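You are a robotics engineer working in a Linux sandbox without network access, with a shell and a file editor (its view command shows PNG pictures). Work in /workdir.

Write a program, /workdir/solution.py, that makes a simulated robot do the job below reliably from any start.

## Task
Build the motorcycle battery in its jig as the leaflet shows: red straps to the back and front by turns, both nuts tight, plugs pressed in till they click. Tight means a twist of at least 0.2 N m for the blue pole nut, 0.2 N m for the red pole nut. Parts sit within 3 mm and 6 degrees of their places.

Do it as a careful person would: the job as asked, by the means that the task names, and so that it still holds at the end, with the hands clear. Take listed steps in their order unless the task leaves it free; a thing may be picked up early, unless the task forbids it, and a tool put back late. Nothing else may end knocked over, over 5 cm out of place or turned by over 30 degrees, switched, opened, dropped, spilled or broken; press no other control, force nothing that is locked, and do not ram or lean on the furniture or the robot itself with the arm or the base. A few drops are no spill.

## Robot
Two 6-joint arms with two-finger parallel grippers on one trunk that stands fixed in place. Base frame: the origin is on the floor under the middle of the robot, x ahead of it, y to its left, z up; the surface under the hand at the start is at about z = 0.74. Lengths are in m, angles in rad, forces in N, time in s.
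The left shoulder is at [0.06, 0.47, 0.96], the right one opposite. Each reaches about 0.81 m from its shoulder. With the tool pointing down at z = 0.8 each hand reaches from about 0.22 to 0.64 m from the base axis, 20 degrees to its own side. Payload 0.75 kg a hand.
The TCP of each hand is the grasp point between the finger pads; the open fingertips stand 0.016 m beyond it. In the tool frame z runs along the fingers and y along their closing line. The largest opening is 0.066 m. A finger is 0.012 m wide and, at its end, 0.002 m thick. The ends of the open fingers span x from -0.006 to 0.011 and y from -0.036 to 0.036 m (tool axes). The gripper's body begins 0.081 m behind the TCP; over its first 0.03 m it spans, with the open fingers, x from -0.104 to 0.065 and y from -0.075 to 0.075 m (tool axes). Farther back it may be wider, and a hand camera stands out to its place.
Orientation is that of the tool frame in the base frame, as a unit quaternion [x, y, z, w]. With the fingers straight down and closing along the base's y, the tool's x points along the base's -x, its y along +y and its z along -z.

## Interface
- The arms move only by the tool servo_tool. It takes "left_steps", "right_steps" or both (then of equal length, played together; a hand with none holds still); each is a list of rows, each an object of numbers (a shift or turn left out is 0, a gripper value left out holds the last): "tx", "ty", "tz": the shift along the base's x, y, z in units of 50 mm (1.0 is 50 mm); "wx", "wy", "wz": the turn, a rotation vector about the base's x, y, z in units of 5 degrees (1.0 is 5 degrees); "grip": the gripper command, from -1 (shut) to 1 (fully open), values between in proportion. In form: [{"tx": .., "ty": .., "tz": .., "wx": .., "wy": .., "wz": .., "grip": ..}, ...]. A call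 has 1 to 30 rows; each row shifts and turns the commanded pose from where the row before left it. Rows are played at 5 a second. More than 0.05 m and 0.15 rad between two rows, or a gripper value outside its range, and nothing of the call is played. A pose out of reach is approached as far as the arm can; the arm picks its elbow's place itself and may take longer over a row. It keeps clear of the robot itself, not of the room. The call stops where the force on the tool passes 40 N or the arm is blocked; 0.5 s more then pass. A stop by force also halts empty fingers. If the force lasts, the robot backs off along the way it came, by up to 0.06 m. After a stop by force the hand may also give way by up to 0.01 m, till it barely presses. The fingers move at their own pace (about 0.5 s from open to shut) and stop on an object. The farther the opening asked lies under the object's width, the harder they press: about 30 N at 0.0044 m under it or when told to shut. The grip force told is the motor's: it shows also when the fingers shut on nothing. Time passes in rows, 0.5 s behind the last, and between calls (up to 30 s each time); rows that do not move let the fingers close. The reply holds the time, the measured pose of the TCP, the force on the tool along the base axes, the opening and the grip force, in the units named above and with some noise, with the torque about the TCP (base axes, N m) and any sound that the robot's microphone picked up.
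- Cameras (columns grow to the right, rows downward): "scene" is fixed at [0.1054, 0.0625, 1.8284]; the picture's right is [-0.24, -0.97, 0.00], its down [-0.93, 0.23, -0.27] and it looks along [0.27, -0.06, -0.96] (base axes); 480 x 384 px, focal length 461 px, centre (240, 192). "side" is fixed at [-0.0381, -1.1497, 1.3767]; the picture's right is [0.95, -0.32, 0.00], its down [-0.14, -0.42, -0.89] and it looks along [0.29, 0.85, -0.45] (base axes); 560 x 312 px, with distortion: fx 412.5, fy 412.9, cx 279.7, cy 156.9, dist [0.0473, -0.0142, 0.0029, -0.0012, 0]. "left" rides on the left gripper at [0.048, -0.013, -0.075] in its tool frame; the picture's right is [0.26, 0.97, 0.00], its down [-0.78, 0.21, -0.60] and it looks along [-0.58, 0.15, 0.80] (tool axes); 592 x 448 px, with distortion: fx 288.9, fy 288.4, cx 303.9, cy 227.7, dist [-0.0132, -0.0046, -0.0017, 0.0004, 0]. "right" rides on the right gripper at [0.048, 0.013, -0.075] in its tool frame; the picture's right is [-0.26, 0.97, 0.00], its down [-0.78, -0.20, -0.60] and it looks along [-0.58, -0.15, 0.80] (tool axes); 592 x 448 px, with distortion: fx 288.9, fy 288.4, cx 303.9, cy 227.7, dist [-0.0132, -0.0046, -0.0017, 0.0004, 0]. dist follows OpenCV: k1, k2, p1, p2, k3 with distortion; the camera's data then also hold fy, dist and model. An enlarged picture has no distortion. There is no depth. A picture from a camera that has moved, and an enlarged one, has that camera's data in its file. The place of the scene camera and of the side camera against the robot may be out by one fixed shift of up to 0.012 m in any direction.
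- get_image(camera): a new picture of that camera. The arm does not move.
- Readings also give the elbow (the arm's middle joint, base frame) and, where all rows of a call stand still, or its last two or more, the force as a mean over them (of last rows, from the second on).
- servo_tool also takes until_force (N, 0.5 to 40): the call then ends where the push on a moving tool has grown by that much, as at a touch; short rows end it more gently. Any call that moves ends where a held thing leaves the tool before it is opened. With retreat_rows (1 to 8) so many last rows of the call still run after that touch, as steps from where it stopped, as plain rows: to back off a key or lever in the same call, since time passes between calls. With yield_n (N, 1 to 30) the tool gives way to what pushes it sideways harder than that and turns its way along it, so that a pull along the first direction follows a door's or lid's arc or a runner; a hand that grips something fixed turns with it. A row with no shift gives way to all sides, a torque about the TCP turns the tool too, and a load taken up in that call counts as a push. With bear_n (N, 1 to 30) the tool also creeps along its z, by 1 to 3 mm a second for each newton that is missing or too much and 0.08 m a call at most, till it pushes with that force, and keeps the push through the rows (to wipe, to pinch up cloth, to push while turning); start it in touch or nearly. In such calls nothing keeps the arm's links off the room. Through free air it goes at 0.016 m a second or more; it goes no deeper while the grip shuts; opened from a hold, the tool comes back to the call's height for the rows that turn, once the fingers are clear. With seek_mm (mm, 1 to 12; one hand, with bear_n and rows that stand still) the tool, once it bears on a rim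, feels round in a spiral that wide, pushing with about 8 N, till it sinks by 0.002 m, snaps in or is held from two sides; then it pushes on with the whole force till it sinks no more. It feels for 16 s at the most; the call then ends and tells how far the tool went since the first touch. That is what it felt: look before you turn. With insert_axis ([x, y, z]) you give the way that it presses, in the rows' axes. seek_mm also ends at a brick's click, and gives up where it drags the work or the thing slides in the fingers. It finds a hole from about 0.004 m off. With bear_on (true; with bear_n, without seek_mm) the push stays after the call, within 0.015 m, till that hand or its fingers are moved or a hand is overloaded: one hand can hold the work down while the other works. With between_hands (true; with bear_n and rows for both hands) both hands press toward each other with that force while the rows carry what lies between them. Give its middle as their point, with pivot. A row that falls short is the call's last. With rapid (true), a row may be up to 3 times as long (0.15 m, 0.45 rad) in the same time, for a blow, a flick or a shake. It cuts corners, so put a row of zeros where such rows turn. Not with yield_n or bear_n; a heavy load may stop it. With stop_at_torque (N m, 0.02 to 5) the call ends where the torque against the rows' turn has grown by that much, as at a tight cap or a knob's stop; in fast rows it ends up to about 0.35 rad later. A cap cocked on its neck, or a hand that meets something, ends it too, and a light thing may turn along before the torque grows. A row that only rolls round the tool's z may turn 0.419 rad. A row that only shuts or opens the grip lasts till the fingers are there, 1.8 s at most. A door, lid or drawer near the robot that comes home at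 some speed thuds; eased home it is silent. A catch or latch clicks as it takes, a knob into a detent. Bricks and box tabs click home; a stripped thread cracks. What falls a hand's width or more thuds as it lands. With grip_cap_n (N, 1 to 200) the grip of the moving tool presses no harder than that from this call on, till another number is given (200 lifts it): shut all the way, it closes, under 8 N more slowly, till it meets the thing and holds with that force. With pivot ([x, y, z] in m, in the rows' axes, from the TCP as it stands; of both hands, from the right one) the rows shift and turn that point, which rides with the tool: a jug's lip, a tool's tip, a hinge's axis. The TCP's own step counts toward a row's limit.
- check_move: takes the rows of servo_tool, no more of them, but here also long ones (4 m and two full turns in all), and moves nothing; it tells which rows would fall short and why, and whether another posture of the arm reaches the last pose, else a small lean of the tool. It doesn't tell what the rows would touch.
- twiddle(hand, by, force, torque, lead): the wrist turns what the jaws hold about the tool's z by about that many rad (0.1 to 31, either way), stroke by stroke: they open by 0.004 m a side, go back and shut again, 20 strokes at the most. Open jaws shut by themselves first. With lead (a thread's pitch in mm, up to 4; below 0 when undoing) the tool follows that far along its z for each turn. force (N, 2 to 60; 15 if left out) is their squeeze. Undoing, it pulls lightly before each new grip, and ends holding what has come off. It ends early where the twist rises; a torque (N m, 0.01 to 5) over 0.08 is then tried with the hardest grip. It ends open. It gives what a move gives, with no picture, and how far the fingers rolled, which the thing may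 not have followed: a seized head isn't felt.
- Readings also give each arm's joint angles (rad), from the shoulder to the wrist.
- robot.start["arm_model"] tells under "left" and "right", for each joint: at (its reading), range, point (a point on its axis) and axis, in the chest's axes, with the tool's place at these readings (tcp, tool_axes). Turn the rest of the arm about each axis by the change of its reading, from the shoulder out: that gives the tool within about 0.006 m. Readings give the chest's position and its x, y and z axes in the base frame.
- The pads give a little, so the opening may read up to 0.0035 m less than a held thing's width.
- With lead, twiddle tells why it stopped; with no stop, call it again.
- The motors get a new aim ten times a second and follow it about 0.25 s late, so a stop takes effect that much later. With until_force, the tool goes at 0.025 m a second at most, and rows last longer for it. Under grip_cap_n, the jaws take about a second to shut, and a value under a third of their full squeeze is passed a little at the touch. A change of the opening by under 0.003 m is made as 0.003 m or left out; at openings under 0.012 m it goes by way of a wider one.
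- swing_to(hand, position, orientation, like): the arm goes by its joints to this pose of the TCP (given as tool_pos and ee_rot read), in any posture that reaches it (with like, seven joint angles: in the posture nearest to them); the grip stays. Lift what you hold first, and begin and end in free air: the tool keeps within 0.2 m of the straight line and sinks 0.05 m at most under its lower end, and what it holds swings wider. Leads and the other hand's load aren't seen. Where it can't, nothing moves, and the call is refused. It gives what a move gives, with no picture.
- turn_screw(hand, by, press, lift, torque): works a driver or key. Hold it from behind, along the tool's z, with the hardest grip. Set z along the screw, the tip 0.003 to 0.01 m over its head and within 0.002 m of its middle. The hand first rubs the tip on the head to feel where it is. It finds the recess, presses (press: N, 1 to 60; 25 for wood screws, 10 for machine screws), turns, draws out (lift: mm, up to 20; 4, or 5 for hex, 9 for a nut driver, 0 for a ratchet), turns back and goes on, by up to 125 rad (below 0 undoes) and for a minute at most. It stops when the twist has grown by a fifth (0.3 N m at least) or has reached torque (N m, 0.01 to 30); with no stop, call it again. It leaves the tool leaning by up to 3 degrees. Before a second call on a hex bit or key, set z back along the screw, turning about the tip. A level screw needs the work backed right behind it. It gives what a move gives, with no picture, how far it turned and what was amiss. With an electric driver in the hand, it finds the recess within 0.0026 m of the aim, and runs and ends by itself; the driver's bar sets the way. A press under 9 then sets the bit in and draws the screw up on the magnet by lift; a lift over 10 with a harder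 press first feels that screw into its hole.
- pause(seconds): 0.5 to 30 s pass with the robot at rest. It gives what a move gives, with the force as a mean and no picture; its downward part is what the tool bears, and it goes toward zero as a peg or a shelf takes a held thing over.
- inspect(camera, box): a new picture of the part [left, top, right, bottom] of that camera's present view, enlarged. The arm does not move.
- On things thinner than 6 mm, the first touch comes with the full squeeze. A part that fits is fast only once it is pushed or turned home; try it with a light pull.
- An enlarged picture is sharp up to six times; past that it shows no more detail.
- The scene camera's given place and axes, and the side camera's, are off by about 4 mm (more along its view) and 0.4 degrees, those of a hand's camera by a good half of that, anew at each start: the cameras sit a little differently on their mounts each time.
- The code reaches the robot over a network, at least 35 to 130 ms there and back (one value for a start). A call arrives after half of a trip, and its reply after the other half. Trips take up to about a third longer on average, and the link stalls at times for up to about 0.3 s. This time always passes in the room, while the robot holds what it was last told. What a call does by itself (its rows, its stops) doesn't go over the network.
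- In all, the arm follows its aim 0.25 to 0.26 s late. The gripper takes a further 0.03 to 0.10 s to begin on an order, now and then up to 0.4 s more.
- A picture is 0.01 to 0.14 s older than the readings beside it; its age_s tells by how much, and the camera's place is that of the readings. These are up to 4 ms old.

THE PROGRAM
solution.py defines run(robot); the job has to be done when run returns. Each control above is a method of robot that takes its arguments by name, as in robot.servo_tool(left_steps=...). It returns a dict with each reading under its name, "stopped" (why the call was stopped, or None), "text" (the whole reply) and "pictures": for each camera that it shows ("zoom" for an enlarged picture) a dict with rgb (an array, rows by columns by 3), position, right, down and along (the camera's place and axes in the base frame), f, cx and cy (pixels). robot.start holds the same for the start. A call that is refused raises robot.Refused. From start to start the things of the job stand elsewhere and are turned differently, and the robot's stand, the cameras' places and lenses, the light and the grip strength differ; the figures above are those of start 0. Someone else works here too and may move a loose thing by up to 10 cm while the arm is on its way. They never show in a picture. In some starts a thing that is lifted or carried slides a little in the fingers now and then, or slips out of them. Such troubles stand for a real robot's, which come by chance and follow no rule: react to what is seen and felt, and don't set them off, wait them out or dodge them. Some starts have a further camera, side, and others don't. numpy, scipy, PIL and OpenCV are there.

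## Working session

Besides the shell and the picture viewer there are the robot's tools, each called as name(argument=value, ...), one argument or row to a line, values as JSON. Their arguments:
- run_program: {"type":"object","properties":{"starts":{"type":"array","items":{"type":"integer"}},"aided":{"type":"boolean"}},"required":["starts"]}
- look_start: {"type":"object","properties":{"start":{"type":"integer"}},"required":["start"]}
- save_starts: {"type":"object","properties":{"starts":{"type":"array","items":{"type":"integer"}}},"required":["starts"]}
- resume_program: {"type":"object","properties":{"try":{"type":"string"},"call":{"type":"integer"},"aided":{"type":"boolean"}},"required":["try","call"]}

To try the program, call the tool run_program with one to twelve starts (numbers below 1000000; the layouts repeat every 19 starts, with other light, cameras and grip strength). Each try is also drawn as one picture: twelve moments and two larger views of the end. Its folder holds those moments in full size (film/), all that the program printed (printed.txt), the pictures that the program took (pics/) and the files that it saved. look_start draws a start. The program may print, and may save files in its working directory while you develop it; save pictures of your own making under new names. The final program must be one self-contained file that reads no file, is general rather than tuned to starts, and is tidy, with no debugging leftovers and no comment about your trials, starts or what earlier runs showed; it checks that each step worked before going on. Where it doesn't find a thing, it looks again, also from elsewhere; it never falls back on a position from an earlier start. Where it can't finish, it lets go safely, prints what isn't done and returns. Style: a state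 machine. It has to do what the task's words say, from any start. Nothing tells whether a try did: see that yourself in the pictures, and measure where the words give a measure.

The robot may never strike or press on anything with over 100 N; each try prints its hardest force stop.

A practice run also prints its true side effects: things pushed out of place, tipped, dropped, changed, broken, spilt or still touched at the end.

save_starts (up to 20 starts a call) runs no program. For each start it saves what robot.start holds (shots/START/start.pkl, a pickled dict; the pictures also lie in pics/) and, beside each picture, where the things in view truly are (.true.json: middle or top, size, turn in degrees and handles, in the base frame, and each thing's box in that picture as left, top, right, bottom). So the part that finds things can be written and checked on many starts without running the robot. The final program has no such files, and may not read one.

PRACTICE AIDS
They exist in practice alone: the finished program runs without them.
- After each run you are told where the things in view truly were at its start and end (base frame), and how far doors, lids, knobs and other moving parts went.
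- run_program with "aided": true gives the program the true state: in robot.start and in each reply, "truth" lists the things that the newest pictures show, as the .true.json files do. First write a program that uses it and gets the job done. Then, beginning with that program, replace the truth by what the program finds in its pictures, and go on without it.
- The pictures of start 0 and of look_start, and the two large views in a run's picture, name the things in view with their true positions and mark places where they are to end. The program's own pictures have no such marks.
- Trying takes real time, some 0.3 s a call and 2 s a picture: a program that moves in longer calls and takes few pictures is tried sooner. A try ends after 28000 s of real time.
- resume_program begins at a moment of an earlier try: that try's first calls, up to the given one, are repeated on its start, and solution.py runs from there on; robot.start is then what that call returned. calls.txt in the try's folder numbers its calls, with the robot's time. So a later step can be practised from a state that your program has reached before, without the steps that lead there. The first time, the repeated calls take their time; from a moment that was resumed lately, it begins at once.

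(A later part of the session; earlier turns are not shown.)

```bash
cd /workdir; cat src/s7_skills.py
```

```text
# ---------------------------------------------------------------- handling parts

def allow(level, height, tilt=1.0, turn=1.0):
    return np.array([level * MM, level * MM, height * MM, tilt * DEG, tilt * DEG, turn * DEG])


class Hand(Arm):
    """An arm with what it holds."""

    def __init__(self, robot, name):
        super().__init__(robot, name)
        self.part, self.hold = None, None       # hold: the part's pose in the tool's axes
        self.parked = False

    def foot(self):
        return FINGERTIP if self.part is None else self.hold[:3, 3]

    def held_pose(self):
        return self.tool() @ self.hold

    def offset(self, tool):
        """Where the fingertips, or the foot of what they hold, are against where they would be at a pose."""
        return apply(self.tool(), self.foot()) - apply(tool, self.foot())

    # Moving

    def upright_path(self, tool, start, end, step=0.025):
        heights = np.linspace(start, end, int(abs(end - start) / step) + 2)[1:]
        return [self.joints_for(hover(self, tool, h, self.foot())) for h in heights]

    def lift(self, height, step=0.008):
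        self.play(self.upright_path(self.tool(), 0, height, step))

    def rise(self):
        height = TRAVEL - apply(self.tool(), self.foot())[2]
        if height > 0.005:
            self.lift(height, 0.025)

    def travel(self, tool):
        self.parked = False
        self.rise()
        self.sweep(tool, self.foot())

    def approach(self, tool, height):
        """Goes over the top of everything to a height above a pose."""
        top = max(height, TRAVEL - apply(tool, self.foot())[2])
        self.travel(hover(self, tool, top, self.foot()))
        if top > height and np.linalg.norm(self.offset(raised(tool, top))) < 0.03:
            path = self.upright_path(tool, top, height)
            self.play(path + path[-1:] * 2)
        if np.linalg.norm(self.offset(raised(tool, height))) > 0.02:
            raise Blocked

    def park(self, aside=0.42):
        if self.parked != aside:
            self.travel(frame((0.25, -aside * self.side, 1.03), hand_axes(0, 0)))
            self.parked = aside

    def lower(self, tool, end, force, step=2.5 * MM):
        """Goes down toward a height above a pose till something pushes back; tells whether anything did."""
        return not self.play(self.upright_path(tool, self.offset(tool)[2], end, step), touching=True, until_force=force)

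    # Looking

    def view_of(self, table, shape, pose, spare, but=()):
        view = look(self, around(shape, pose, spare))
        view.blockers += table.blockers([self.part, *but])
        if self.part:
            view.blockers.append((self.part.kind.shape, self.held_pose(), 0.5 * MM))
        return view

    def locate(self, table, part, reach=12 * MM):
        """Finds a part anew close to where it is thought to be; it may lie on something low."""
        view = self.view_of(table, part.shape, part.pose, reach, [part])
        free, level = (view.search(part.shape, [part.pose], resting(part.kind, part.pose, 6, height, 0.7, 6), reach)
                       for height in (6, 1.2))
        return free if (free.pose - part.pose)[2, 3] > 4 * MM and free.score > level.score + 0.05 else level

    def register(self, table, shape, pose):
        """The shift and turn by which the case, or its cover, shows off its pose from here."""
        view = self.view_of(table, shape, pose, 0, [shape])
        fit = view.search(shape, [pose], seen_from(self, pose) + spread(2 * MM, 0.4 * DEG), 6 * MM)
        return fit.pose @ inverse(pose) if fit.score > 0.35 else np.eye(4)

    def post_shift(self, table, top):
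        """How far a post, which has some play, stands off the pose of its top."""
        view = self.view_of(table, POST, top, 6 * MM, [part for part in table.parts if part.fitted])
        fit = view.search(POST, [top], spread(np.array([1.2, 1.2, 0.3]) * MM, 0.1 * DEG), 2 * MM)
        return (fit.pose - top)[:3, 3] * (fit.score > 0.4)

    def inspect_hold(self):
        """Measures how the part sits in the fingers, in which it may have slid and turned."""
        kind, pose, tool = self.part.kind, self.held_pose(), self.tool()
        if self.opening < kind.width / 2:
            raise Lost
        covariance = kind.doubt(carried(inverse(self.hold) @ frame(FINGERTIP),
                                        spread(np.array([2, 0.5, 2]) * MM, np.array([1, 6, 1.5]) * DEG)))
        best = None
        for pitch, reach in ((6, 4 * MM), (60, 10 * MM)):
            poses = [tool @ turned_about(FINGERTIP, rot_y(a * DEG)) @ self.hold
                     for a in sorted(range(-pitch, pitch + 1, 6), key=abs)]
            view = look(self, np.concatenate([around(kind.shape, guess, reach) for guess in poses]))
            fit = view.search(kind.shape, poses, covariance, reach)
            best = fit if best is None or fit.score > best.score + 0.1 else best
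            if best.score > 0.45:
                break
        if best.score > 0.35:
            self.hold = inverse(tool) @ best.pose

    # Taking and leaving

    def reach_down(self, tool):
        """Brings the open fingers around a part; tells whether they got there."""
        for height in (0.02, 0.012):
            self.go(raised(tool, height), 0.008)
            self.align(raised(tool, height), allow(1.8, 4, 2, 2), FINGERTIP, 2)
        for _ in range(3):
            if self.offset(tool)[2] < 1.5 * MM or self.lower(tool, 0, 6, 3 * MM):
                break
        if np.linalg.norm(self.offset(tool)[:2]) > 2 * MM:
            self.align(raised(tool, self.offset(tool)[2]), allow(2, 2, 2, 2), FINGERTIP, 2)
        return np.linalg.norm(self.offset(tool)[:2]) < 5 * MM and self.offset(tool)[2] < 4.5 * MM

    def close_on(self, part, grasp):
        """Shuts the fingers, which centre the part, and tells whether they have it."""
        kind = part.kind
        self.grip(0, grip_cap_n=kind.squeeze)
        if not kind.width - 7 * MM < self.opening < kind.width + 3 * MM:
            return False
        slip = untwist(frame(-FINGERTIP) @ inverse(self.tool()) @ part.pose @ grasp @ frame(FINGERTIP))
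        self.part, part.supplied = part, False
        self.hold = frame(FINGERTIP) @ twist(slip * (1, 0, 1, 0, 1, 0)) @ frame(-FINGERTIP) @ inverse(grasp)
        return True

    def release(self):
        part, self.part = self.part, None
        part.pose = self.held_pose()
        self.grip(part.kind.width + 6 * MM)
        self.lift(0.035)

    # Fitting

    def tap(self, target, step):
        """Lowers the part over a target as far as it goes; gives where its foot got to against the target."""
        tool = target @ inverse(self.hold)
        above = raised(tool, step.entry + 5 * MM)
        self.go(above, 5 * MM)
        self.align(above, allow(0.6 * step.catch / MM, 2.5, 1.2, 6 if step.kind.round else 0.8), self.foot(), 4)
        for _ in range(2):
            if self.lower(tool, max(step.entry - step.depth - 6 * MM, 0), 5, 1.5 * MM):
                break
            if self.offset(tool)[2] < step.entry - step.depth:
                break
        return self.offset(tool)

    def enter(self, target, step):
        """Taps where the way in most likely is, till the part goes in. Each miss rules a place out.

        A nut only sinks a little, which is told against a tap on the rim of its post.
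        """
        places = np.array(list(itertools.product(np.arange(-6, 6.1, 0.5), repeat=2))) * MM
        ray = unit((target - self.camera())[:2, 3])
        belief = np.exp(-((places @ ray / (1.7 * MM)) ** 2 + (places @ (ray[1], -ray[0]) / MM) ** 2) / 2)

        def takes(place):
            return np.exp(-(np.linalg.norm(places - place, axis=-1) / step.catch) ** 4)

        inside = step.entry - step.depth
        if step.kind in NUTS:
            rim = self.tap(moved(target, 4 * MM * unit(self.tool()[:3, 1] * (1, 1, 0))), step)[2]
            inside = rim - 1.4 * MM
        for attempt in range(6):
            if attempt or step.kind in NUTS:
                self.lift(5 * MM, 3 * MM)
                self.inspect_hold()
            aim = places[np.argmax(takes(places[:, None]) @ belief)]
            reached = self.tap(moved(target, (*aim, 0)), step)
            if reached[2] < inside:
                return True
            belief *= 1 - 0.9 * takes(aim + reached[:2])
            if step.kind in NUTS:
                inside = max(inside, reached[2] - 1.4 * MM)
        return False

    def push_home(self, target, forces):
        """Lowers a part that has gone in till it sits; gives its height over the target."""
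        tool = target @ inverse(self.hold)
        for force in forces:
            tool = moved(tool, self.offset(tool) * (0.5, 0.5, 0))
            self.lower(tool, -5 * MM, force, 4 * MM if self.offset(tool)[2] > 0.03 else 1.5 * MM)
            if self.clicked if self.part.kind is PLUG else self.offset(tool)[2] < 2.5 * MM:
                break
        return self.offset(tool)[2]

    def press(self, point):
        """Presses down on a point with the shut fingertips till there is a click."""
        R = self.tool()[:3, :3]
        corner = FINGERTIP - (5 * MM * np.sign(R[2, 0]) if abs(R[2, 0]) > 0.15 else 0, 0, 0)
        tool = frame(point - R @ corner, R)
        self.grip(0, grip_cap_n=15)
        self.go(raised(tool, 0.008), 0.008)
        self.align(raised(tool, 0.008), allow(1.5, 3, 3, 5), FINGERTIP, 3)
        for force in (16, 28):
            if not self.clicked:
                self.lower(tool, -8 * MM, force, 1.5 * MM)
        self.lift(0.03)

    def screw_on(self, nut, lean, first, last, height):
        """Turns a nut that stands so high over its seat, stroke by stroke; tells whether it got tight."""
        seat = raised(nut.pose, -height)

        def grasp(turn, rise):
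            return raised(seat, rise) @ nut.kind.grasp(turn, 0, lean)

        def arc(start, end, rise, sink=0.0):
            count = int(abs(end - start) / 0.135) + 1
            return [self.joints_for(grasp(start + (end - start) * k / count, rise - sink * k / count))
                    for k in range(1, count + 1)]

        def turn_now(near):
            return near + difference(self.tool(), grasp(near, 0))[5]

        turn, turned = first, 0.0
        while turned < 2 * np.pi * (height / PITCH + 4):
            rise = max(height - turned / (2 * np.pi) * PITCH, 0)
            self.play(arc(turn, first, rise))
            self.align(grasp(first, rise), allow(1.2, 2, 2, 5), nut.kind.pad, 2)
            self.grip(0, grip_cap_n=30)
            if self.opening < nut.kind.width - 4 * MM:
                return False
            before = self.q[5]
            free = self.play(arc(first, last, rise, (first - last) / (2 * np.pi) * PITCH), True, stop_at_torque=0.2)
            turn = last if free else turn_now(first - min(abs(self.q[5] - before), first - last))
            turned += first - turn
            while not free and turn > last:
                self.servo([{'wz': -0.6}, {}, {}], pivot=(seat - self.tool())[:3, 3].tolist())
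                turn -= 0.6 * 5 * DEG
                if self.torque @ self.tool()[:3, 2] / self.tool()[2, 2] > TIGHT:
                    self.grip(nut.kind.width + 9 * MM)
                    return True
            self.grip(nut.kind.width + 9 * MM)
        return False
```

```bash
cd /workdir; cat src/s8_job.py dev/w.py dev/build.sh dev/fs.py
```

```text
# ---------------------------------------------------------------- the job

class State(enum.Enum):
    FIND_FIXTURES = enum.auto()
    CALIBRATE = enum.auto()
    SURVEY = enum.auto()
    CHOOSE = enum.auto()
    PICK = enum.auto()
    SET_DOWN = enum.auto()
    FIT = enum.auto()
    CHECK = enum.auto()
    TIGHTEN = enum.auto()
    RECOVER = enum.auto()
    FINISH = enum.auto()
    END = enum.auto()


class Job:
    """Each state is the method of its name, which gives the next state."""

    SETBACKS = 8            # allowed for any one step

    def __init__(self, robot):
        self.hands = [Hand(robot, 'left'), Hand(robot, 'right')]
        self.scene = SceneCamera(robot)
        self.random = np.random.default_rng(0)
        self.steps = leaflet_steps(1)       # those still to do
        self.table = None
        self.last_seen = None               # where to begin looking for what is missing
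        self.move = None
        self.target = None                  # the present step's seat, as the working hand sees it
        self.felt_home = False
        self.setbacks = 0

    def setback(self, what, state):
        print(f'{self.steps[0].name}: {what}')
        self.setbacks += 1
        return state

    def missing(self):
        return (Counter(step.kind for step in self.steps)
                - Counter(part.kind for part in self.table.parts if not part.fitted))

    def forget(self, part):
        self.last_seen = part.pose[:3, 3]
        self.table.parts.remove(part)

    def make_way_for(self, hand):
        for other in self.hands:
            if other is not hand:
                other.park()

    def goal(self, part):
        step = self.steps[0]
        return Stance(self.table, part, self.table.case @ step.seat, step.entry + 5 * MM, 6 * MM)

    def seen_seat(self, hand):
        """The shift and turn by which the battery shows off its known place from where a hand is."""
        if self.steps[0].kind in GROUPS + (COVER,):
            return hand.register(self.table, CASE, self.table.case)
        return hand.register(self.table, COVER.shape, self.table.case @ COVER_SEAT)

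    def step_done(self):
        self.move.part.pose, self.move.part.fitted = self.table.case @ self.steps.pop(0).seat, True
        self.setbacks = 0
        return State.CHOOSE

    # States

    def find_fixtures(self):
        case = leaflet = Fit(None, 0.0, -np.inf, None)
        for sides in ((0.42, 0.42), (0.14, 0.42), (0.42, 0.14), (0.6, 0.6), (0.14, 0.14)):
            for hand, aside in zip(self.hands, sides):
                hand.park(aside)
            case = max(case, find_case(self.scene), key=lambda fit: fit.score)
            if case.score > 0.35:
                leaflet = max(leaflet, find_leaflet(self.scene, case.pose), key=lambda fit: fit.evidence)
            if case.score > 0.55 and leaflet.evidence > 25:
                break
        if case.score < 0.35 or leaflet.evidence < 10:
            print('The case or the leaflet was not found.')
            return State.FINISH
        self.table, self.last_seen = Table(case.pose, leaflet.pose), case.pose[:3, 3] - (0.03, 0, 0)
        self.steps = leaflet_steps(-1 if case.pose[1, 3] > 0 else 1)
        return State.CALIBRATE

    def calibrate(self):
        for hand in self.hands:
            self.make_way_for(hand)
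            lenses = []
            for tool in itertools.islice(calibration_poses(hand, self.table.case, self.random), 16):
                hand.travel(tool)
                sight_case(hand, self.table.case)
                if sum(score > 0.6 for score, _ in lenses) < 3:
                    lenses.append(find_fingers(hand))
                if len(hand.sightings) == 9:
                    break
            if len(hand.sightings) < 5:
                print(f'The {hand.name} hand does not find the case.')
                return State.FINISH
            best = [lens for _, lens in sorted(lenses, key=lambda pair: -pair[0])[:3]]
            hand.lens = best[0] @ twist(np.median([untwist(inverse(best[0]) @ lens) for lens in best], axis=0))
        return State.SURVEY

    def survey(self):
        poses = survey_poses(self.hands, self.table, self.last_seen, self.random)
        for count, (hand, tool) in enumerate(itertools.islice(poses, 14)):
            self.make_way_for(hand)
            hand.travel(tool)
            if hand.opening < MAX_OPENING - 3 * MM:
                hand.grip(MAX_OPENING)
            scan(hand, self.table, self.missing)
            if self.missing() and count % 7 == 6:
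                scan(self.scene, self.table, self.missing)
            if not self.missing():
                break
        return State.CHOOSE

    def choose(self):
        if not self.steps or self.setbacks > self.SETBACKS:
            return State.FINISH
        parts = [part for part in self.table.parts if part.kind is self.steps[0].kind and not part.fitted]
        if not parts:
            self.setbacks += 2
            return self.setback('no such part is in sight', State.SURVEY)
        self.move = plan(self.table, self.hands, parts, self.goal(parts[0]))
        if self.move.arm is None:
            for part in parts:
                self.forget(part)
            self.setbacks += 2
            return self.setback('no way to move the part', State.SURVEY)
        return State.PICK

    def pick(self):
        hand, part, grasp = self.move.arm, self.move.part, self.move.grasp
        self.make_way_for(hand)
        hand.rise()
        hand.grip(part.kind.width + 12 * MM)
        hand.approach(part.pose @ grasp, 0.04)
        fit = hand.locate(self.table, part)
        if fit.score < 0.38:
            self.forget(part)
            return self.setback('the part is not where it was', State.SURVEY)
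        part.pose = fit.pose
        if Stance(self.table, part, part.pose).effort(hand, part.pose @ grasp, 0.15) == np.inf:
            return self.setback('the part needs another hold', State.CHOOSE)
        if not (hand.reach_down(part.pose @ grasp) and hand.close_on(part, grasp)):
            hand.grip(part.kind.width + 12 * MM)
            hand.lift(0.04)
            part.failures.append((hand, self.move.lean))
            return self.setback('the fingers missed the part', State.CHOOSE)
        hand.lift(0.035)
        return State.FIT if self.move.last else State.SET_DOWN

    def set_down(self):
        """Stands the held part on the table: at the planned spot, or else wherever that is easiest."""
        hand, part = self.move.arm, self.move.part
        spot = None if self.move.last else Stance(self.table, part, self.move.target)
        if spot:
            hand.approach(spot.pose @ inverse(hand.hold), 0.04)
        hand.inspect_hold()
        if spot is None or spot.effort(hand, spot.pose @ inverse(hand.hold), 0.2) == np.inf:
            spot = min((spot for rest in part.kind.rests for spot in self.table.free_spots(part, rest, 18)),
                       key=lambda spot: spot.effort(hand, spot.pose @ inverse(hand.hold), 0.2) + 5 * tilt_of(spot.pose))
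            hand.approach(spot.pose @ inverse(hand.hold), 0.04)
        tool = spot.pose @ inverse(hand.hold)
        hand.go(raised(tool, 0.01), 0.006)
        hand.align(raised(tool, 0.01), allow(3, 3, 1, 5), hand.foot(), 3)
        for _ in range(2):
            if hand.lower(tool, -6 * MM, 4, 1.5 * MM):
                break
        hand.release()
        part.pose = moved(spot.pose, (part.pose - spot.pose)[:3, 3] * (1, 1, 0))
        return State.CHOOSE

    def fit(self):
        step, hand, part = self.steps[0], self.move.arm, self.move.part
        for attempt in range(3):
            height = step.entry + 0.028
            if attempt == 0:
                hand.approach(self.move.target @ inverse(hand.hold), height)
            else:
                hand.lift(0.025)
            hand.inspect_hold()
            if self.goal(part).effort(hand, self.move.target @ inverse(hand.hold), 0.25) == np.inf:
                return self.setback('the part has slid too far in the fingers', State.SET_DOWN)
            shown = self.seen_seat(hand)
            self.target = shown @ self.move.target
            if step.kind in NUTS + (SEAL, BUSH):
                self.target = moved(self.target, hand.post_shift(self.table, raised(self.target, step.entry)))
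            hand.clicked = False
            if hand.enter(self.target, step):
                break
        else:
            hand.lift(0.025)
            part.failures.append((hand, self.move.lean))
            return self.setback('the part does not go in', State.SET_DOWN)
        self.felt_home = False
        if step.kind not in NUTS:
            forces = (12, 20) if step.kind is PLUG else (6, 8)
            self.felt_home = hand.push_home(self.target, forces) < 3.5 * MM
        hand.release()
        if step.kind is PLUG and not hand.clicked:
            hand.press(apply(part.pose, 24 * MM * UP))
            hand.grip(0.04)
        return State.CHECK

    def check(self):
        """Looks whether the part sits at its seat, or a nut on the start of its thread."""
        step, hand, part = self.steps[0], self.move.arm, self.move.part
        view = hand.view_of(self.table, part.shape, part.pose, 0.012, [part] + [
            other for other in self.table.parts if other.kind in GROUPS and step.kind not in GROUPS])
        released = max((part.pose - self.target)[2, 3], 0)
        poses = [raised(self.target, h) for h in np.arange(0, released + 4 * MM, 4 * MM)]
        fit = view.search(part.shape, poses, resting(part.kind, self.target, 1.2, 3, 2, 1.5), 3 * MM)
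        height = (fit.pose - self.target)[2, 3]
        if fit.score < 0.3 and not self.felt_home:
            self.forget(part)
            return self.setback('the part is not at its seat', State.SURVEY)
        part.pose = raised(self.table.case @ step.seat, height)
        if step.kind in NUTS:
            return State.TIGHTEN
        if hand.clicked if step.kind is PLUG else self.felt_home or height < 2.5 * MM:
            return self.step_done()
        return self.setback('the part is not home', State.CHOOSE)

    def tighten(self):
        step, nut = self.steps[0], self.move.part
        stroke = best_stroke(self.table, self.hands, nut)
        if stroke is None:
            print('No hand can turn the nut.')
            return State.FINISH
        hand, lean, first, last = stroke
        self.make_way_for(hand)
        hand.rise()
        hand.grip(nut.kind.width + 9 * MM)
        hand.approach(nut.pose @ nut.kind.grasp(first, 0, lean), 0.035)
        seat = self.seen_seat(hand) @ self.table.case @ step.seat

        def find_nut():
            view = hand.view_of(self.table, nut.shape, raised(seat, 5 * MM), 0.01, self.table.parts)
            return view.search(nut.shape, [raised(seat, h * MM) for h in (8, 4, 0)],
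                               resting(nut.kind, seat, 1.2, 2, 1.5, 1), 3 * MM)

        fit = find_nut()
        if fit.score < 0.3:
            self.forget(nut)
            return self.setback('the nut is not on its post', State.SURVEY)
        height = (fit.pose - seat)[2, 3]
        nut.pose = frame(fit.pose[:3, 3], nut.pose[:3, :3])
        tight = hand.reach_down(nut.pose @ nut.kind.grasp(first, 0, lean)) and hand.screw_on(nut, lean, first, last, height)
        hand.grip(nut.kind.width + 9 * MM)
        hand.lift(0.035)
        seat = self.seen_seat(hand) @ self.table.case @ step.seat
        height = (find_nut().pose - seat)[2, 3]
        nut.pose = raised(self.table.case @ step.seat, height)
        if tight and height < 3.5 * MM:
            return self.step_done()
        return self.setback('the nut is not tight', State.CHOOSE if height > 6 * MM or self.setbacks > self.SETBACKS
                            else State.TIGHTEN)

    def recover(self):
        """After a part has slipped from the fingers, or a hand has been stopped on its way."""
        hand, part = self.move.arm, self.move.part
        if hand.part and hand.opening < part.kind.width / 2:
            part.pose, hand.part = hand.held_pose(), None
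            self.forget(part)
            return self.setback('the part slipped from the fingers', State.SURVEY)
        part.failures.append((hand, self.move.lean))
        self.move = self.move._replace(last=True)
        if hand.part and self.setbacks > self.SETBACKS + 2:
            hand.lower(hand.tool(), TABLE - hand.held_pose()[2, 3], 5)
            hand.release()
        return self.setback('the hand did not get there', State.SET_DOWN if hand.part else State.CHOOSE)

    def finish(self):
        for hand in sorted(self.hands, key=lambda hand: bool(hand.parked)):
            hand.park()
        print('Not done: ' + ', '.join(step.name for step in self.steps) if self.steps else 'The battery is built.')
        return State.END


def run(robot):
    job, state = Job(robot), State.FIND_FIXTURES
    while state is not State.END:
        try:
            state = getattr(job, state.name.lower())()
        except (Lost, Blocked):
            state = State.RECOVER

# ---- dev only
import pickle, time, sys, re, glob, traceback
np.set_printoptions(precision=4, suppress=True, linewidth=200)
REC=[]; NPIC=[0]; LOG=[None]; JOB=[None]
def note(*a):
    if LOG[0]: LOG[0].f.write('# '+' '.join(map(str,a))+'\n'); LOG[0].f.flush()
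def mmdeg(d): return np.r_[np.round(d[:3]*1000,1),np.round(d[3:]/DEG,1)]
def draw(view,shape,pose):
    im=np.uint8(view.image*255); rows=shape.rows[view.showing(shape,pose)]
    for p in view.pixels(apply(pose,rows[:,:3])): cv2.circle(im,tuple(np.int32(np.round(p*16))),14,(255,0,255),-1,cv2.LINE_AA,4)
    return im
def short(t):
    for a,b in(('the force on the tool changed by as much as was asked','force'),("; the commanded pose now lies on the row's line, as far along as the tool got",''),(r' \((left|right) hand\)',''),('; the commanded pose is now the measured one','')): t=re.sub(a,b,t)
    return t[:400]
class Logged:
    def __init__(s,robot): s.r=robot; s.start=robot.start; s.Refused=robot.Refused; s.f=open('log.txt','w'); s.n=0; s.last=None; LOG[0]=s
    def __getattr__(s,name):
        def call(**k):
            s.n+=1
            rep=getattr(s.r,name)(**k)
            if 'truth' in rep and rep.get('pictures'): s.last=rep['truth']
            h='left' if 'left_steps' in k or k.get('hand')=='left' else 'right'
            kk=' '.join('%s=%s'%(a[:7],b) for a,b in k.items() if not a.endswith('_steps') and a!='pivot')
            if h+'_steps' in k:
                rows=k[h+'_steps']; tot=[sum(r.get(a,0) for r in rows)*m for a,m in zip(('tx','ty','tz','wx','wy','wz'),(50,50,50,5,5,5))]
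                kk+=' g%.2f'%rows[0]['grip'] if 'grip' in rows[0] else ' %dx%s'%(len(rows),np.round(tot,1).tolist())
                extra=short(' '.join(l for l in rep['text'].split('\n') if not l.startswith(('left_','right_','time_s','chest')) and 'joints allow' not in l))
                s.f.write('%d %.0f %s %s | %s F%s T%s o%.1f | %s | q%s\n'%(s.n,rep['time_s'],h[0],kk,np.round(np.array(rep[h+'_tool_pos'])*1000,1).tolist(),rep[h+'_contact_force'],rep[h+'_torque'][2],rep[h+'_opening']*1000,extra,rep[h+'_joint angles']))
                if 'thud' in extra or 'crack' in extra or 'out of reach' in extra or 'blocked' in extra or '40' in extra: print('  !',s.n,extra[:150])
            s.f.flush()
            return rep
        return call
NAMES={MINUS:'minus end group',PLAIN:'small plate group',PLUS:'plus end group',COVER:'small battery cover',SEAL:'post seal',BUSH:'terminal bush',BLUE_NUT:'blue pole nut',RED_NUT:'red pole nut',PLUG:'filler plug'}
def true_of(kind,pose):
    T=[t for t in LOG[0].last or [] if t['name']==NAMES[kind]]; m=apply(pose,kind.middle)
    if not T: return ''
    t=min(T,key=lambda t:np.linalg.norm(t['centre']-m)); return 'true %s tilt %s off %s'%(t['centre'],t['tilt'],np.round((m-t['centre'])*1000))
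_search=View.search
def _logged_search(view,shape,poses,covariance,*a,**k):
    fit=_search(view,shape,poses,covariance,*a,**k)
    f=sys._getframe(1); who=f.f_code.co_name
    if who=='<genexpr>': who=f.f_back.f_code.co_name
    if who=='explanations' or who in('sight_case','find_fingers') and fit.score>0.5: 
        if who!='explanations': note(who,'%.2f'%fit.score,mmdeg(difference(fit.pose,poses[0])))
        return fit
    kind=([q for q in KINDS if shape in(q.shape,q.supplied)]+[None])[0]
    NPIC[0]+=1; t='%03d %s %s %.2f %d'%(NPIC[0],who,kind.name if kind else '',fit.score,max(fit.evidence,-99))
    note(t,mmdeg(difference(fit.pose,poses[0])),true_of(kind,fit.pose) if kind else '')
    im=draw(view,shape,fit.pose); cv2.putText(im,t,(4,18),0,0.7,(0,0,0),4); cv2.putText(im,t,(4,18),0,0.7,(255,255,0),2)
    cv2.imwrite('f%03d.jpg'%NPIC[0],im[...,::-1],[1,80])
    if not hasattr(view,'jpg'): view.jpg=cv2.imencode('.jpg',np.uint8(view.image*255+.5),[1,97,cv2.IMWRITE_JPEG_SAMPLING_FACTOR,cv2.IMWRITE_JPEG_SAMPLING_FACTOR_444])[1]
    hand=JOB[0].move.arm if JOB[0] and JOB[0].move and JOB[0].move.arm else None
    REC.append(dict(tag=t,jpg=view.jpg,focal=view.focal,centre=view.centre,camera=view.camera,tool=hand and hand.tool(),opening=hand and hand.opening,expected=poses[0],covariance=covariance,pose=fit.pose))
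    return fit
View.search=_logged_search
def _wrap(cls,name,show):
    old=getattr(cls,name)
    def new(self,*a,**k):
        r=old(self,*a,**k); note(name,show(self,r,*a)); return r
    setattr(cls,name,new)
_wrap(Hand,'tap',lambda s,r,t,st:'%s aim %s entry %.1f'%(np.round(r*1000,1),np.round((t-JOB[0].target)[:2,3]*1000,1),st.entry*1000))
_wrap(Hand,'push_home',lambda s,r,*a:'%.1f %s'%(r*1000,s.clicked))
_wrap(Hand,'reach_down',lambda s,r,t:'%s %s'%(r,np.round(s.offset(t)*1000,1)))
_wrap(Hand,'screw_on',lambda s,r,n,l,a,b,h:'%s lean %d %.1f..%.1f h %.1f'%(r,l/DEG,a,b,h*1000))
class Saver(pickle.Pickler):
    def persistent_id(s,o): return 'robot' if isinstance(o,Logged) else o.name if isinstance(o,Kind) else None
    def reducer_override(s,o):
        if isinstance(o,type) and o.__module__ not in sys.modules or isinstance(o,type) and globals().get(o.__name__) is o and o.__name__ in('Job','Hand','SceneCamera','Table','Part','Step','Move','State'): return eval,('0#'+o.__name__,)
        return NotImplemented
class Loader(pickle.Unpickler):
    def persistent_load(s,i): return LOG[0] if i=='robot' else [k for k in KINDS if k.name==i][0]
    def find_class(s,m,n): return (lambda t:globals()[t[2:]]) if n=='eval' else super().find_class(m,n)
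def checkpoint(job,state):
    r=LOG[0]; start=dict(r.start,pictures={h:dict(p,rgb=np.broadcast_to(np.uint8(0),p['rgb'].shape).shape) for h,p in r.start['pictures'].items()})
    with open('ck%04d.pkl'%r.n,'wb') as f: Saver(f).dump((r.n,start,job,state.name))
def restore(path):
    n,start,job,name=Loader(open(path,'rb')).load()
    for p in start['pictures'].values(): p['rgb']=np.zeros(p['rgb'],np.uint8)
    if LOG[0]: LOG[0].n=n; LOG[0].start=start
    return job,State[name],start
RESUME=None; STOP=None
def run(robot):
    robot=Logged(robot); t0=time.time(); counts=Counter()
    job,state=restore(RESUME)[:2] if RESUME else (Job(robot),State.FIND_FIXTURES); JOB[0]=job
    try:
        while state is not State.END:
            if state in(State.CHOOSE,State.SURVEY,State.TIGHTEN,State.FIT,State.CALIBRATE): checkpoint(job,state)
            if STOP and STOP(job,state): break
            note('==',robot.n,state.name,job.steps[0].name if job.steps else '','%.0fs'%(time.time()-t0)); was=state; counts[state.name]+=1
            try: state=getattr(job,state.name.lower())()
            except (Lost,Blocked) as e: note('raised',repr(e)); state=State.RECOVER
            if was is State.CHOOSE and state is State.PICK: m=job.move; note('move',m.arm.name,'lean %d cost %.1f'%(m.lean/DEG,m.cost),m.last,m.part.pose[:3,3],m.target[:3,3])
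            if was is State.CALIBRATE:
                for a in job.hands: note(a.name,len(a.sightings),'rms',np.round(np.std([difference(c,a.camera(q)) for q,c,_ in a.sightings],0)*1000,2),np.round(a.lens[:3,3]*1000,1))
            if was is State.SURVEY: note('missing',{k.name:n for k,n in job.missing().items()})
    finally:
        pickle.dump(dict(rec=REC),open('data.pkl','wb')); print(dict(counts),'%.0f s'%(time.time()-t0))
_setback=Job.setback
def _logged_setback(s,what,state): note('SETBACK',what); print(LOG[0].n,end=' '); return _setback(s,what,state)
Job.setback=_logged_setback
#!/bin/bash
cd /workdir; cat src/s[0-9]*.py > solution.py; for f in "$@"; do cat dev/$f >> solution.py; done; python3 -m py_compile solution.py && wc -l solution.py
import sys,cv2,numpy as np
# fs.py cols scale run:idx,idx run:idx..
n=int(sys.argv[1]); k=float(sys.argv[2]); T=[]
for a in sys.argv[3:]:
    run,idx=a.split(':')
    for i in idx.split(','):
        rng=range(int(i.split('-')[0]),int(i.split('-')[-1])+1)
        for j in rng:
            im=cv2.imread('/workdir/runs/%s/f%03d.jpg'%(run,j))
            if im is not None: T.append(cv2.resize(im,(int(592*k),int(448*k)),interpolation=cv2.INTER_AREA))
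while len(T)%n: T.append(T[0]*0)
cv2.imwrite('/workdir/pics/s.png',np.vstack([np.hstack(T[i:i+n]) for i in range(0,len(T),n)]))
```

```bash
cd /workdir; grep '^#' runs/027_start0/log.txt | grep -v ' scan ' | grep -v 'sight_case\|find_fingers' | awk '/== 112 /,/== 420 /' | cut -c1-170 | head -190
```

```text
# == 112 CHOOSE minus end group in cell 1 279s
# move left lean 0 cost 0.5 True [0.3863 0.3106 0.7458] [0.4082 0.1066 0.7506]
# == 112 PICK minus end group in cell 1 279s
# 091 locate minus end group 0.55 40 [ 2.2  1.3 -0.8  0.5 -0.2  0.7] true [0.39, 0.302, 0.816] tilt 0 off [-1. 10. -1.]
# 092 locate minus end group 0.55 40 [ 2.   1.3 -0.4  0.6 -0.   0.8] true [0.39, 0.302, 0.816] tilt 0 off [-1.  9. -0.]
# reach_down True [-1.1 -0.4 -1.5]
# == 122 FIT minus end group in cell 1 287s
# 093 inspect_hold minus end group 0.59 59 [ 0.9 -0.   0.3  0.1 -0.3 -0.8] true [0.413, 0.095, 0.942] tilt 0 off [-2. 10. -1.]
# 094 register  0.75 63 [-0.2  0.5  0.2 -0.1  0.1 -0.1] 
# tap [-0.2  0.8 83.9] aim [0. 0.] entry 97.0
# push_home 1.1 False
# == 134 CHECK minus end group in cell 1 305s
# 095 check minus end group 0.71 47 [-0.2  0.2  0.3  0.  -0.3  0.2] true [0.409, 0.098, 0.822] tilt 0 off [-2.  9. -0.]
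# == 135 CHOOSE plate group in cell 3 306s
# move left lean 10 cost 0.7 True [0.3876 0.2391 0.7459] [0.4081 0.0606 0.7505]
# == 135 PICK plate group in cell 3 306s
# 096 locate plate group 0.47 16 [ 1.7 -0.7 -0.3 -0.2 -0.3 -0.7] true [0.39, 0.23, 0.8] tilt 0 off [-1.  9. -0.]
# 097 locate plate group 0.46 16 [ 1.7 -0.7 -0.2 -0.2 -0.3 -0.6] true [0.39, 0.23, 0.8] tilt 0 off [-1.  9. -0.]
# reach_down True [ 1.2  0.4 -1.4]
# == 145 FIT plate group in cell 3 318s
# 098 inspect_hold plate group 0.55 38 [-0.5  0.3  0.1  0.3  0.3  0.6] true [0.414, 0.052, 0.926] tilt 1 off [-2.  9. -1.]
# 099 register  0.73 45 [-0.   0.6 -0.4  0.  -0.1  0. ] 
# tap [ 0.7 -1.3 87.9] aim [0. 0.] entry 97.0
# 100 inspect_hold plate group 0.50 30 [-0.1  0.4 -0.3  0.4  0.1 -0. ] true [0.411, 0.051, 0.9] tilt 1 off [-1.  9. -0.]
# tap [ 0.9 -0.3 92.4] aim [-0.5  1. ] entry 97.0
# 101 inspect_hold plate group 0.58 43 [-0.  -0.7  0.3 -0.6 -0.1  0.1] true [0.408, 0.053, 0.898] tilt 1 off [-2.  9. -1.]
# tap [ 0.  -1.6 82.7] aim [-0.5  1.5] entry 97.0
# push_home 1.8 False
# == 168 CHECK plate group in cell 3 351s
# 102 check plate group 0.81 20 [ 0.1  0.4  0.9  0.7 -0.2  0.2] true [0.409, 0.052, 0.806] tilt 0 off [-1.  9. -1.]
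# == 169 CHOOSE plate group in cell 5 352s
# move left lean 20 cost 1.4 True [0.3867 0.2753 0.7462] [0.4079 0.0146 0.7505]
# == 169 PICK plate group in cell 5 352s
# 103 locate plate group 0.51 20 [ 2.3 -0.9 -0.2 -0.3 -0.2  0.4] true [0.39, 0.266, 0.8] tilt 0 off [-1.  9. -0.]
# 104 locate plate group 0.51 20 [ 2.3 -0.9 -0.2 -0.3 -0.2  0.4] true [0.39, 0.266, 0.8] tilt 0 off [-1.  9. -0.]
# reach_down True [-0.2  0.4 -1.5]
# == 180 FIT plate group in cell 5 362s
# 105 inspect_hold plate group 0.60 44 [ 0.   0.3 -0.5  0.2  0.1 -0.2] true [0.41, 0.006, 0.925] tilt 1 off [-2.  9. -1.]
# 106 register  0.81 20 [ 0.   0.1 -0.3  0.  -0.1  0.1] 
# tap [-1.3  0.  80.4] aim [0. 0.] entry 97.0
# push_home 1.7 False
# == 192 CHECK plate group in cell 5 388s
# 107 check plate group 0.60 16 [ 0.3  0.1  0.6  0.3 -0.1  0.5] true [0.409, 0.006, 0.806] tilt 0 off [-1.  8. -1.]
# == 193 CHOOSE plate group in cell 2 390s
# move left lean 5 cost 0.6 True [0.3865 0.3467 0.7458] [0.4081 0.0836 0.7505]
# == 193 PICK plate group in cell 2 391s
# 108 locate plate group 0.50 19 [ 2.4  0.8 -1.2  0.1 -0.2  0.2] true [0.39, 0.338, 0.8] tilt 0 off [-1.  9. -1.]
# 109 locate plate group 0.47 17 [ 2.5  0.7 -0.6  0.2 -0.2  0.3] true [0.39, 0.338, 0.8] tilt 0 off [-1.  9. -1.]
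# reach_down True [-0.4  1.4 -2. ]
# == 203 FIT plate group in cell 2 404s
# 110 inspect_hold plate group 0.54 35 [ 0.5 -0.6 -0.  -0.1 -0.1 -0.2] true [0.41, 0.075, 0.917] tilt 1 off [-2.  8. -2.]
# 111 register  0.71 88 [-0.2  0.5 -0.1  0.1 -0.2 -0. ] 
# tap [-0.3 -1.  80.4] aim [0. 0.] entry 97.0
# push_home 2.1 False
# == 213 CHECK plate group in cell 2 424s
# 112 check plate group 0.72 20 [-1.   0.   0.3  0.2  1.6  0.1] true [0.41, 0.075, 0.806] tilt 0 off [-2.  9. -1.]
# == 214 CHOOSE plate group in cell 4 425s
# move left lean 20 cost 1.1 True [0.3867 0.4191 0.7461] [0.408  0.0376 0.7505]
# == 214 PICK plate group in cell 4 425s
# 113 locate plate group 0.53 22 [ 1.8  0.1 -0.3 -0.   0.3  0.2] true [0.39, 0.41, 0.8] tilt 0 off [-1.  9. -0.]
# 114 locate plate group 0.53 22 [ 1.8  0.1 -0.2 -0.   0.4  0.3] true [0.39, 0.41, 0.8] tilt 0 off [-1.  9. -0.]
# reach_down True [ 0.1  0.6 -1.4]
# == 226 FIT plate group in cell 4 436s
# 115 inspect_hold plate group 0.52 32 [ 0.3 -0.7 -0.4 -0.3 -0.  -0.5] true [0.411, 0.027, 0.916] tilt 1 off [-2.  9. -1.]
# 116 register  0.79 18 [ 0.2  0.4 -0.   0.  -0.2  0.1] 
# tap [ 0.3 -1.3 84.3] aim [0. 0.] entry 97.0
# push_home 0.7 False
# == 237 CHECK plate group in cell 4 458s
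# 117 check plate group 0.60 16 [-0.4  0.2  1.6  0.3  0.5  0.5] true [0.41, 0.028, 0.806] tilt 0 off [-2. 10.  0.]
# == 238 CHOOSE plus end group in cell 6 459s
# move left lean 25 cost 1.6 True [0.3862 0.383  0.7458] [ 0.4079 -0.0084  0.7504]
# == 238 PICK plus end group in cell 6 459s
# 118 locate plus end group 0.62 48 [ 2.6 -0.3 -0.   0.1 -0.   0.1] true [0.39, 0.374, 0.816] tilt 0 off [-1.  8.  0.]
# 119 locate plus end group 0.62 48 [ 2.6 -0.4 -0.   0.1 -0.   0.1] true [0.39, 0.374, 0.816] tilt 0 off [-1.  8.  0.]
# reach_down True [ 0.1  0.1 -0.7]
# == 250 FIT plus end group in cell 6 469s
# 120 inspect_hold plus end group 0.56 52 [ 0.8  0.4  0.2  0.  -0.  -0. ] true [0.411, -0.016, 0.933] tilt 1 off [-2. 10. -1.]
# 121 register  0.95 7 [-0.1  0.2 -0.1 -0.   0.   0. ] 
# tap [ 1.1 -0.5 88.9] aim [0. 0.] entry 97.0
# 122 inspect_hold plus end group 0.58 55 [ 0.  -0.1  0.  -0.1  0.  -0. ] true [0.409, -0.016, 0.915] tilt 1 off [-1.  9. -1.]
# tap [ 0.  -0.5 92.8] aim [-0.5  1. ] entry 97.0
# 123 inspect_hold plus end group 0.57 53 [-0.   1.  -0.1  0.6 -0.  -0.1] true [0.409, -0.016, 0.918] tilt 1 off [-2. 10. -1.]
# tap [-0.  -3.6 97. ] aim [ 0. -2.] entry 97.0
# 124 inspect_hold plus end group 0.57 52 [-0.   0.4  0.1  0.2  0.  -0.1] true [0.41, -0.02, 0.924] tilt 0 off [-2.  9. -0.]
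# tap [ 0.7  0.7 75.9] aim [ 0. -2.] entry 97.0
# push_home 1.3 False
# == 281 CHECK plus end group in cell 6 510s
# 125 check plus end group 0.72 43 [ 0.2  0.4  1.2 -0.2  0.3 -0.3] true [0.41, -0.017, 0.822] tilt 0 off [-2.  9.  0.]
# == 282 CHOOSE cover 511s
# move right lean 25 cost 1.9 True [ 0.4215 -0.1459  0.7398] [0.4079 0.049  0.841 ]
# == 282 PICK cover 512s
# 126 locate cover 0.80 81 [ 1.3  0.2  0.5  0.  -0.  -0.2] true [0.424, -0.155, 0.758] tilt 0 off [-1.  9.  0.]
# 127 locate cover 0.80 81 [ 1.3  0.2  0.4  0.  -0.  -0.2] true [0.424, -0.155, 0.758] tilt 0 off [-1.  9.  0.]
# reach_down True [-0.1 -0.8 -0.2]
# == 293 FIT cover 524s
# 128 inspect_hold cover 0.68 57 [-0.2  0.6  0.   0.1  0.5 -0. ] true [0.41, 0.04, 0.904] tilt 1 off [-2.  9. -0.]
# 129 register  0.00 -99 [0. 0. 0. 0. 0. 0.] 
# tap [-0.1 -0.9 22.5] aim [0. 0.] entry 29.0
# push_home 2.0 False
# == 307 CHECK cover 547s
# 130 check cover 0.72 70 [-0.5 -0.1  0.8 -0.2  0.2 -0. ] true [0.41, 0.04, 0.86] tilt 0 off [-3.  9. -0.]
# == 308 CHOOSE seal on the minus post 548s
# move left lean 14 cost 0.9 True [0.2548 0.1209 0.7396] [0.389  0.1066 0.865 ]
# == 308 PICK seal on the minus post 550s
# 131 locate seal 0.97 58 [-0.4  1.   0.6  0.   0.1 -0. ] true [0.257, 0.112, 0.744] tilt 0 off [-3. 10.  0.]
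# 132 locate seal 0.97 58 [-0.4  0.9  0.4  0.   0.1 -0. ] true [0.257, 0.112, 0.744] tilt 0 off [-3. 10.  0.]
# reach_down True [-0.7 -0.  -1.2]
# == 321 FIT seal on the minus post 564s
# 133 inspect_hold seal 0.56 14 [ 0.6 -0.6 -0.2 -0.7 -0.7 -0. ] true [0.394, 0.094, 0.928] tilt 2 off [-2.  8. -1.]
# 134 register cover 0.80 62 [-0.3 -0.5  1.   0.   0.1  0. ] true [0.41, 0.04, 0.86] tilt 0 off [-2.  9. -0.]
# 135 post_shift  0.83 28 [ 0.2 -0.2  0.   0.   0.   0. ] 
# tap [ 0.3  1.  22.2] aim [0. 0.] entry 26.5
# 136 inspect_hold seal 0.91 35 [-0.4  0.5  0.7  0.4  0.5  0. ] true [0.389, 0.1, 0.897] tilt 1 off [-1.  9.  0.]
# tap [-0.6 -0.2 26.5] aim [ 0.5 -1. ] entry 26.5
# 137 inspect_hold seal 0.91 35 [-0.1  0.1  0.1  0.   0.   0. ] true [0.389, 0.097, 0.899] tilt 1 off [-1.  9.  0.]
# tap [-0.   1.6 26.6] aim [-1.5  1. ] entry 26.5
# 138 inspect_hold seal 0.92 36 [-0.1  0.   0.1 -0.   0.   0. ] true [0.387, 0.101, 0.9] tilt 1 off [-1.  9.  0.]
# tap [ 0.8  0.6 26.8] aim [ 1.5 -1. ] entry 26.5
# 139 inspect_hold seal 0.93 36 [ 0.   0.  -0.   0.4  0.4 -0. ] true [0.392, 0.098, 0.899] tilt 1 off [-2.  9. -0.]
# tap [-1.6  0.3 26.8] aim [-1.5  0.5] entry 26.5
# 140 inspect_hold seal 0.94 37 [-0.   0.   0.1  0.1  0.1 -0. ] true [0.387, 0.098, 0.901] tilt 0 off [-2.  9.  0.]
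# tap [-0.5 -0.3 26. ] aim [-1.  0.] entry 26.5
# 141 inspect_hold seal 0.94 37 [-0.  -0.  -0.   0.2  0.3 -0. ] true [0.388, 0.097, 0.917] tilt 1 off [-1.  9. -0.]
# 142 register cover 0.81 51 [-0.2  0.1  0.9  0.1  0.1  0.1] true [0.41, 0.04, 0.86] tilt 0 off [-2.  9. -0.]
# 143 post_shift  0.83 22 [-0.4 -0.8  0.  -0.   0.   0. ] 
# tap [ 0.3  0.7 16.1] aim [0. 0.] entry 26.5
# push_home 0.3 False
# == 371 CHECK seal on the minus post 636s
# 144 check seal 0.78 42 [ 0.   0.5  0.7  0.1 -0.2 -0. ] true [0.39, 0.097, 0.87] tilt 0 off [-2.  9.  1.]
# == 372 CHOOSE seal on the plus post 637s
# move right lean 10 cost 0.7 True [ 0.3339 -0.4311  0.7398] [ 0.3887 -0.0084  0.8649]
# == 372 PICK seal on the plus post 638s
# 145 locate seal 0.95 57 [ 3.4  0.7 -0.2 -0.1 -0.   0. ] true [0.337, -0.44, 0.744] tilt 0 off [ 0. 10. -0.]
# 146 locate seal 0.95 57 [ 3.4  0.8 -0.1 -0.  -0.   0. ] true [0.337, -0.44, 0.744] tilt 0 off [ 0. 10. -0.]
# reach_down True [ 0.5 -0.3 -1.3]
# == 383 FIT seal on the plus post 648s
# 147 inspect_hold seal 0.55 14 [ 0.3 -0.  -0.2 -0.1  0.2  0. ] true [0.39, -0.019, 0.924] tilt 0 off [-1. 10. -1.]
# 148 register cover 0.80 48 [-0.   1.   0.8 -0.2  0.2 -0. ] true [0.41, 0.041, 0.86] tilt 0 off [-2.  9. -0.]
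# 149 post_shift  0.89 31 [ 0.5  0.3  0.   0.  -0.  -0. ] 
# tap [-0.2  0.2 15.6] aim [0. 0.] entry 26.5
# push_home -1.0 False
# == 394 CHECK seal on the plus post 667s
# 150 check seal 0.80 42 [-0.1 -0.3  0.1  0.  -0.4  0. ] true [0.391, -0.017, 0.87] tilt 0 off [-2. 10.  0.]
# == 395 CHOOSE bush on the minus post 668s
# move right lean 29 cost 2.2 True [ 0.2437 -0.1956  0.74  ] [0.389  0.1065 0.873 ]
# == 395 PICK bush on the minus post 672s
# 151 locate bush 0.95 57 [ 1.4 -0.2 -0.9  0.   0.  -0. ] true [0.246, -0.205, 0.744] tilt 0 off [-1.  9. -0.]
# 152 locate bush 0.94 56 [ 1.5 -0.3 -0.7 -0.  -0.   0. ] true [0.246, -0.205, 0.744] tilt 0 off [-1.  9. -0.]
# reach_down True [-0.2 -0.3 -0.2]
# SETBACK the fingers missed the part
# == 408 CHOOSE bush on the minus post 685s
# move right lean -29 cost 2.6 True [ 0.2452 -0.1959  0.7392] [0.389  0.1065 0.873 ]
# == 408 PICK bush on the minus post 688s
# 153 locate bush 0.00 -26 [ 0.  0.  0. -0. -0.  0.] true [0.247, -0.143, 0.744] tilt 0 off [ -2. -53.  -0.]
# 154 locate bush 0.00 -26 [ 0.  0.  0. -0. -0.  0.] true [0.247, -0.143, 0.744] tilt 0 off [ -2. -53.  -0.]
# SETBACK the part is not where it was
# == 413 SURVEY bush on the minus post 694s
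# missing {}
# == 418 CHOOSE bush on the minus post 700s
# move right lean 29 cost 2.2 True [ 0.2459 -0.1348  0.74  ] [0.389  0.1065 0.873 ]
# == 418 PICK bush on the minus post 702s
# 159 locate bush 0.95 57 [-0.3  0.5 -0.8 -0.   0.1  0. ] true [0.247, -0.143, 0.744] tilt 0 off [-1.  9. -0.]
# 160 locate bush 0.95 56 [-0.1  0.4 -0.7 -0.   0.   0. ] true [0.247, -0.143, 0.744] tilt 0 off [-1.  9. -0.]
# reach_down True [-0.7 -0.  -1.6]
# == 427 FIT bush on the minus post 710s
# 161 inspect_hold bush 0.97 39 [-0.2 -0.6  0.2  0.2 -0.   0. ] true [0.392, 0.097, 0.923] tilt 0 off [-2.  9. -2.]
# 162 register cover 0.81 62 [-0.6  0.1  0.1 -0.2  0.1  0.2] true [0.41, 0.04, 0.86] tilt 0 off [-3.  9. -1.]
# 163 post_shift  0.90 32 [-0.5 -0.  -0.  -0.  -0.   0. ] 
# tap [-1.2 -0.7  7.3] aim [0. 0.] entry 18.5
# push_home 0.8 False
# == 439 CHECK bush on the minus post 724s
# 164 check bush 0.68 27 [-0.8 -0.9  0.1  0.7 -0.6  0. ] true [0.39, 0.096, 0.878] tilt 0 off [-3. 10. -0.]
# == 440 CHOOSE bush on the plus post 724s
# move left lean -40 cost 5.3 True [0.5147 0.0342 0.7397] [ 0.3887 -0.0085  0.8729]
# == 440 PICK bush on the plus post 727s
# 165 locate bush 0.93 55 [ 1.3  4.2  1.3 -0.   0.1 -0. ] true [0.519, 0.029, 0.744] tilt 0 off [-3.  9.  1.]
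# 166 locate bush 0.91 53 [ 1.2  4.1  0.7 -0.   0.1 -0. ] true [0.519, 0.029, 0.744] tilt 0 off [-3.  9.  1.]
# reach_down True [ 0.1 -0.4  1. ]
# == 455 FIT bush on the plus post 738s
# 167 inspect_hold bush 0.80 30 [-0.  -0.3 -0.   0.2  0.1  0. ] true [0.39, -0.019, 0.93] tilt 1 off [-2. 10. -0.]
# 168 register cover 0.95 38 [-0.2  0.4  0.9  0.   0.   0.2] true [0.41, 0.04, 0.86] tilt 0 off [-2.  9. -0.]
# 169 post_shift  0.75 12 [ 0.4  0.6  0.   0.  -0.   0. ] 
# tap [ 0.5 -0.2  8.3] aim [0. 0.] entry 18.5
# push_home 0.4 False
# == 470 CHECK bush on the plus post 755s
# 170 check bush 0.77 33 [ 0.6 -0.3  1.9 -0.4  0.2 -0. ] true [0.392, -0.018, 0.878] tilt 0 off [-2. 10.  2.]
# == 471 CHOOSE blue nut on the minus post 756s
# move right lean 29 cost 1.7 True [ 0.374  -0.2394  0.7402] [0.389  0.1065 0.882 ]
# == 471 PICK blue nut on the minus post 758s
# 171 locate blue nut 0.79 43 [ 2.9  2.9  2.2 -0.  -0.  -0. ] true [0.377, -0.248, 0.747] tilt 0 off [-0. 12.  3.]
```

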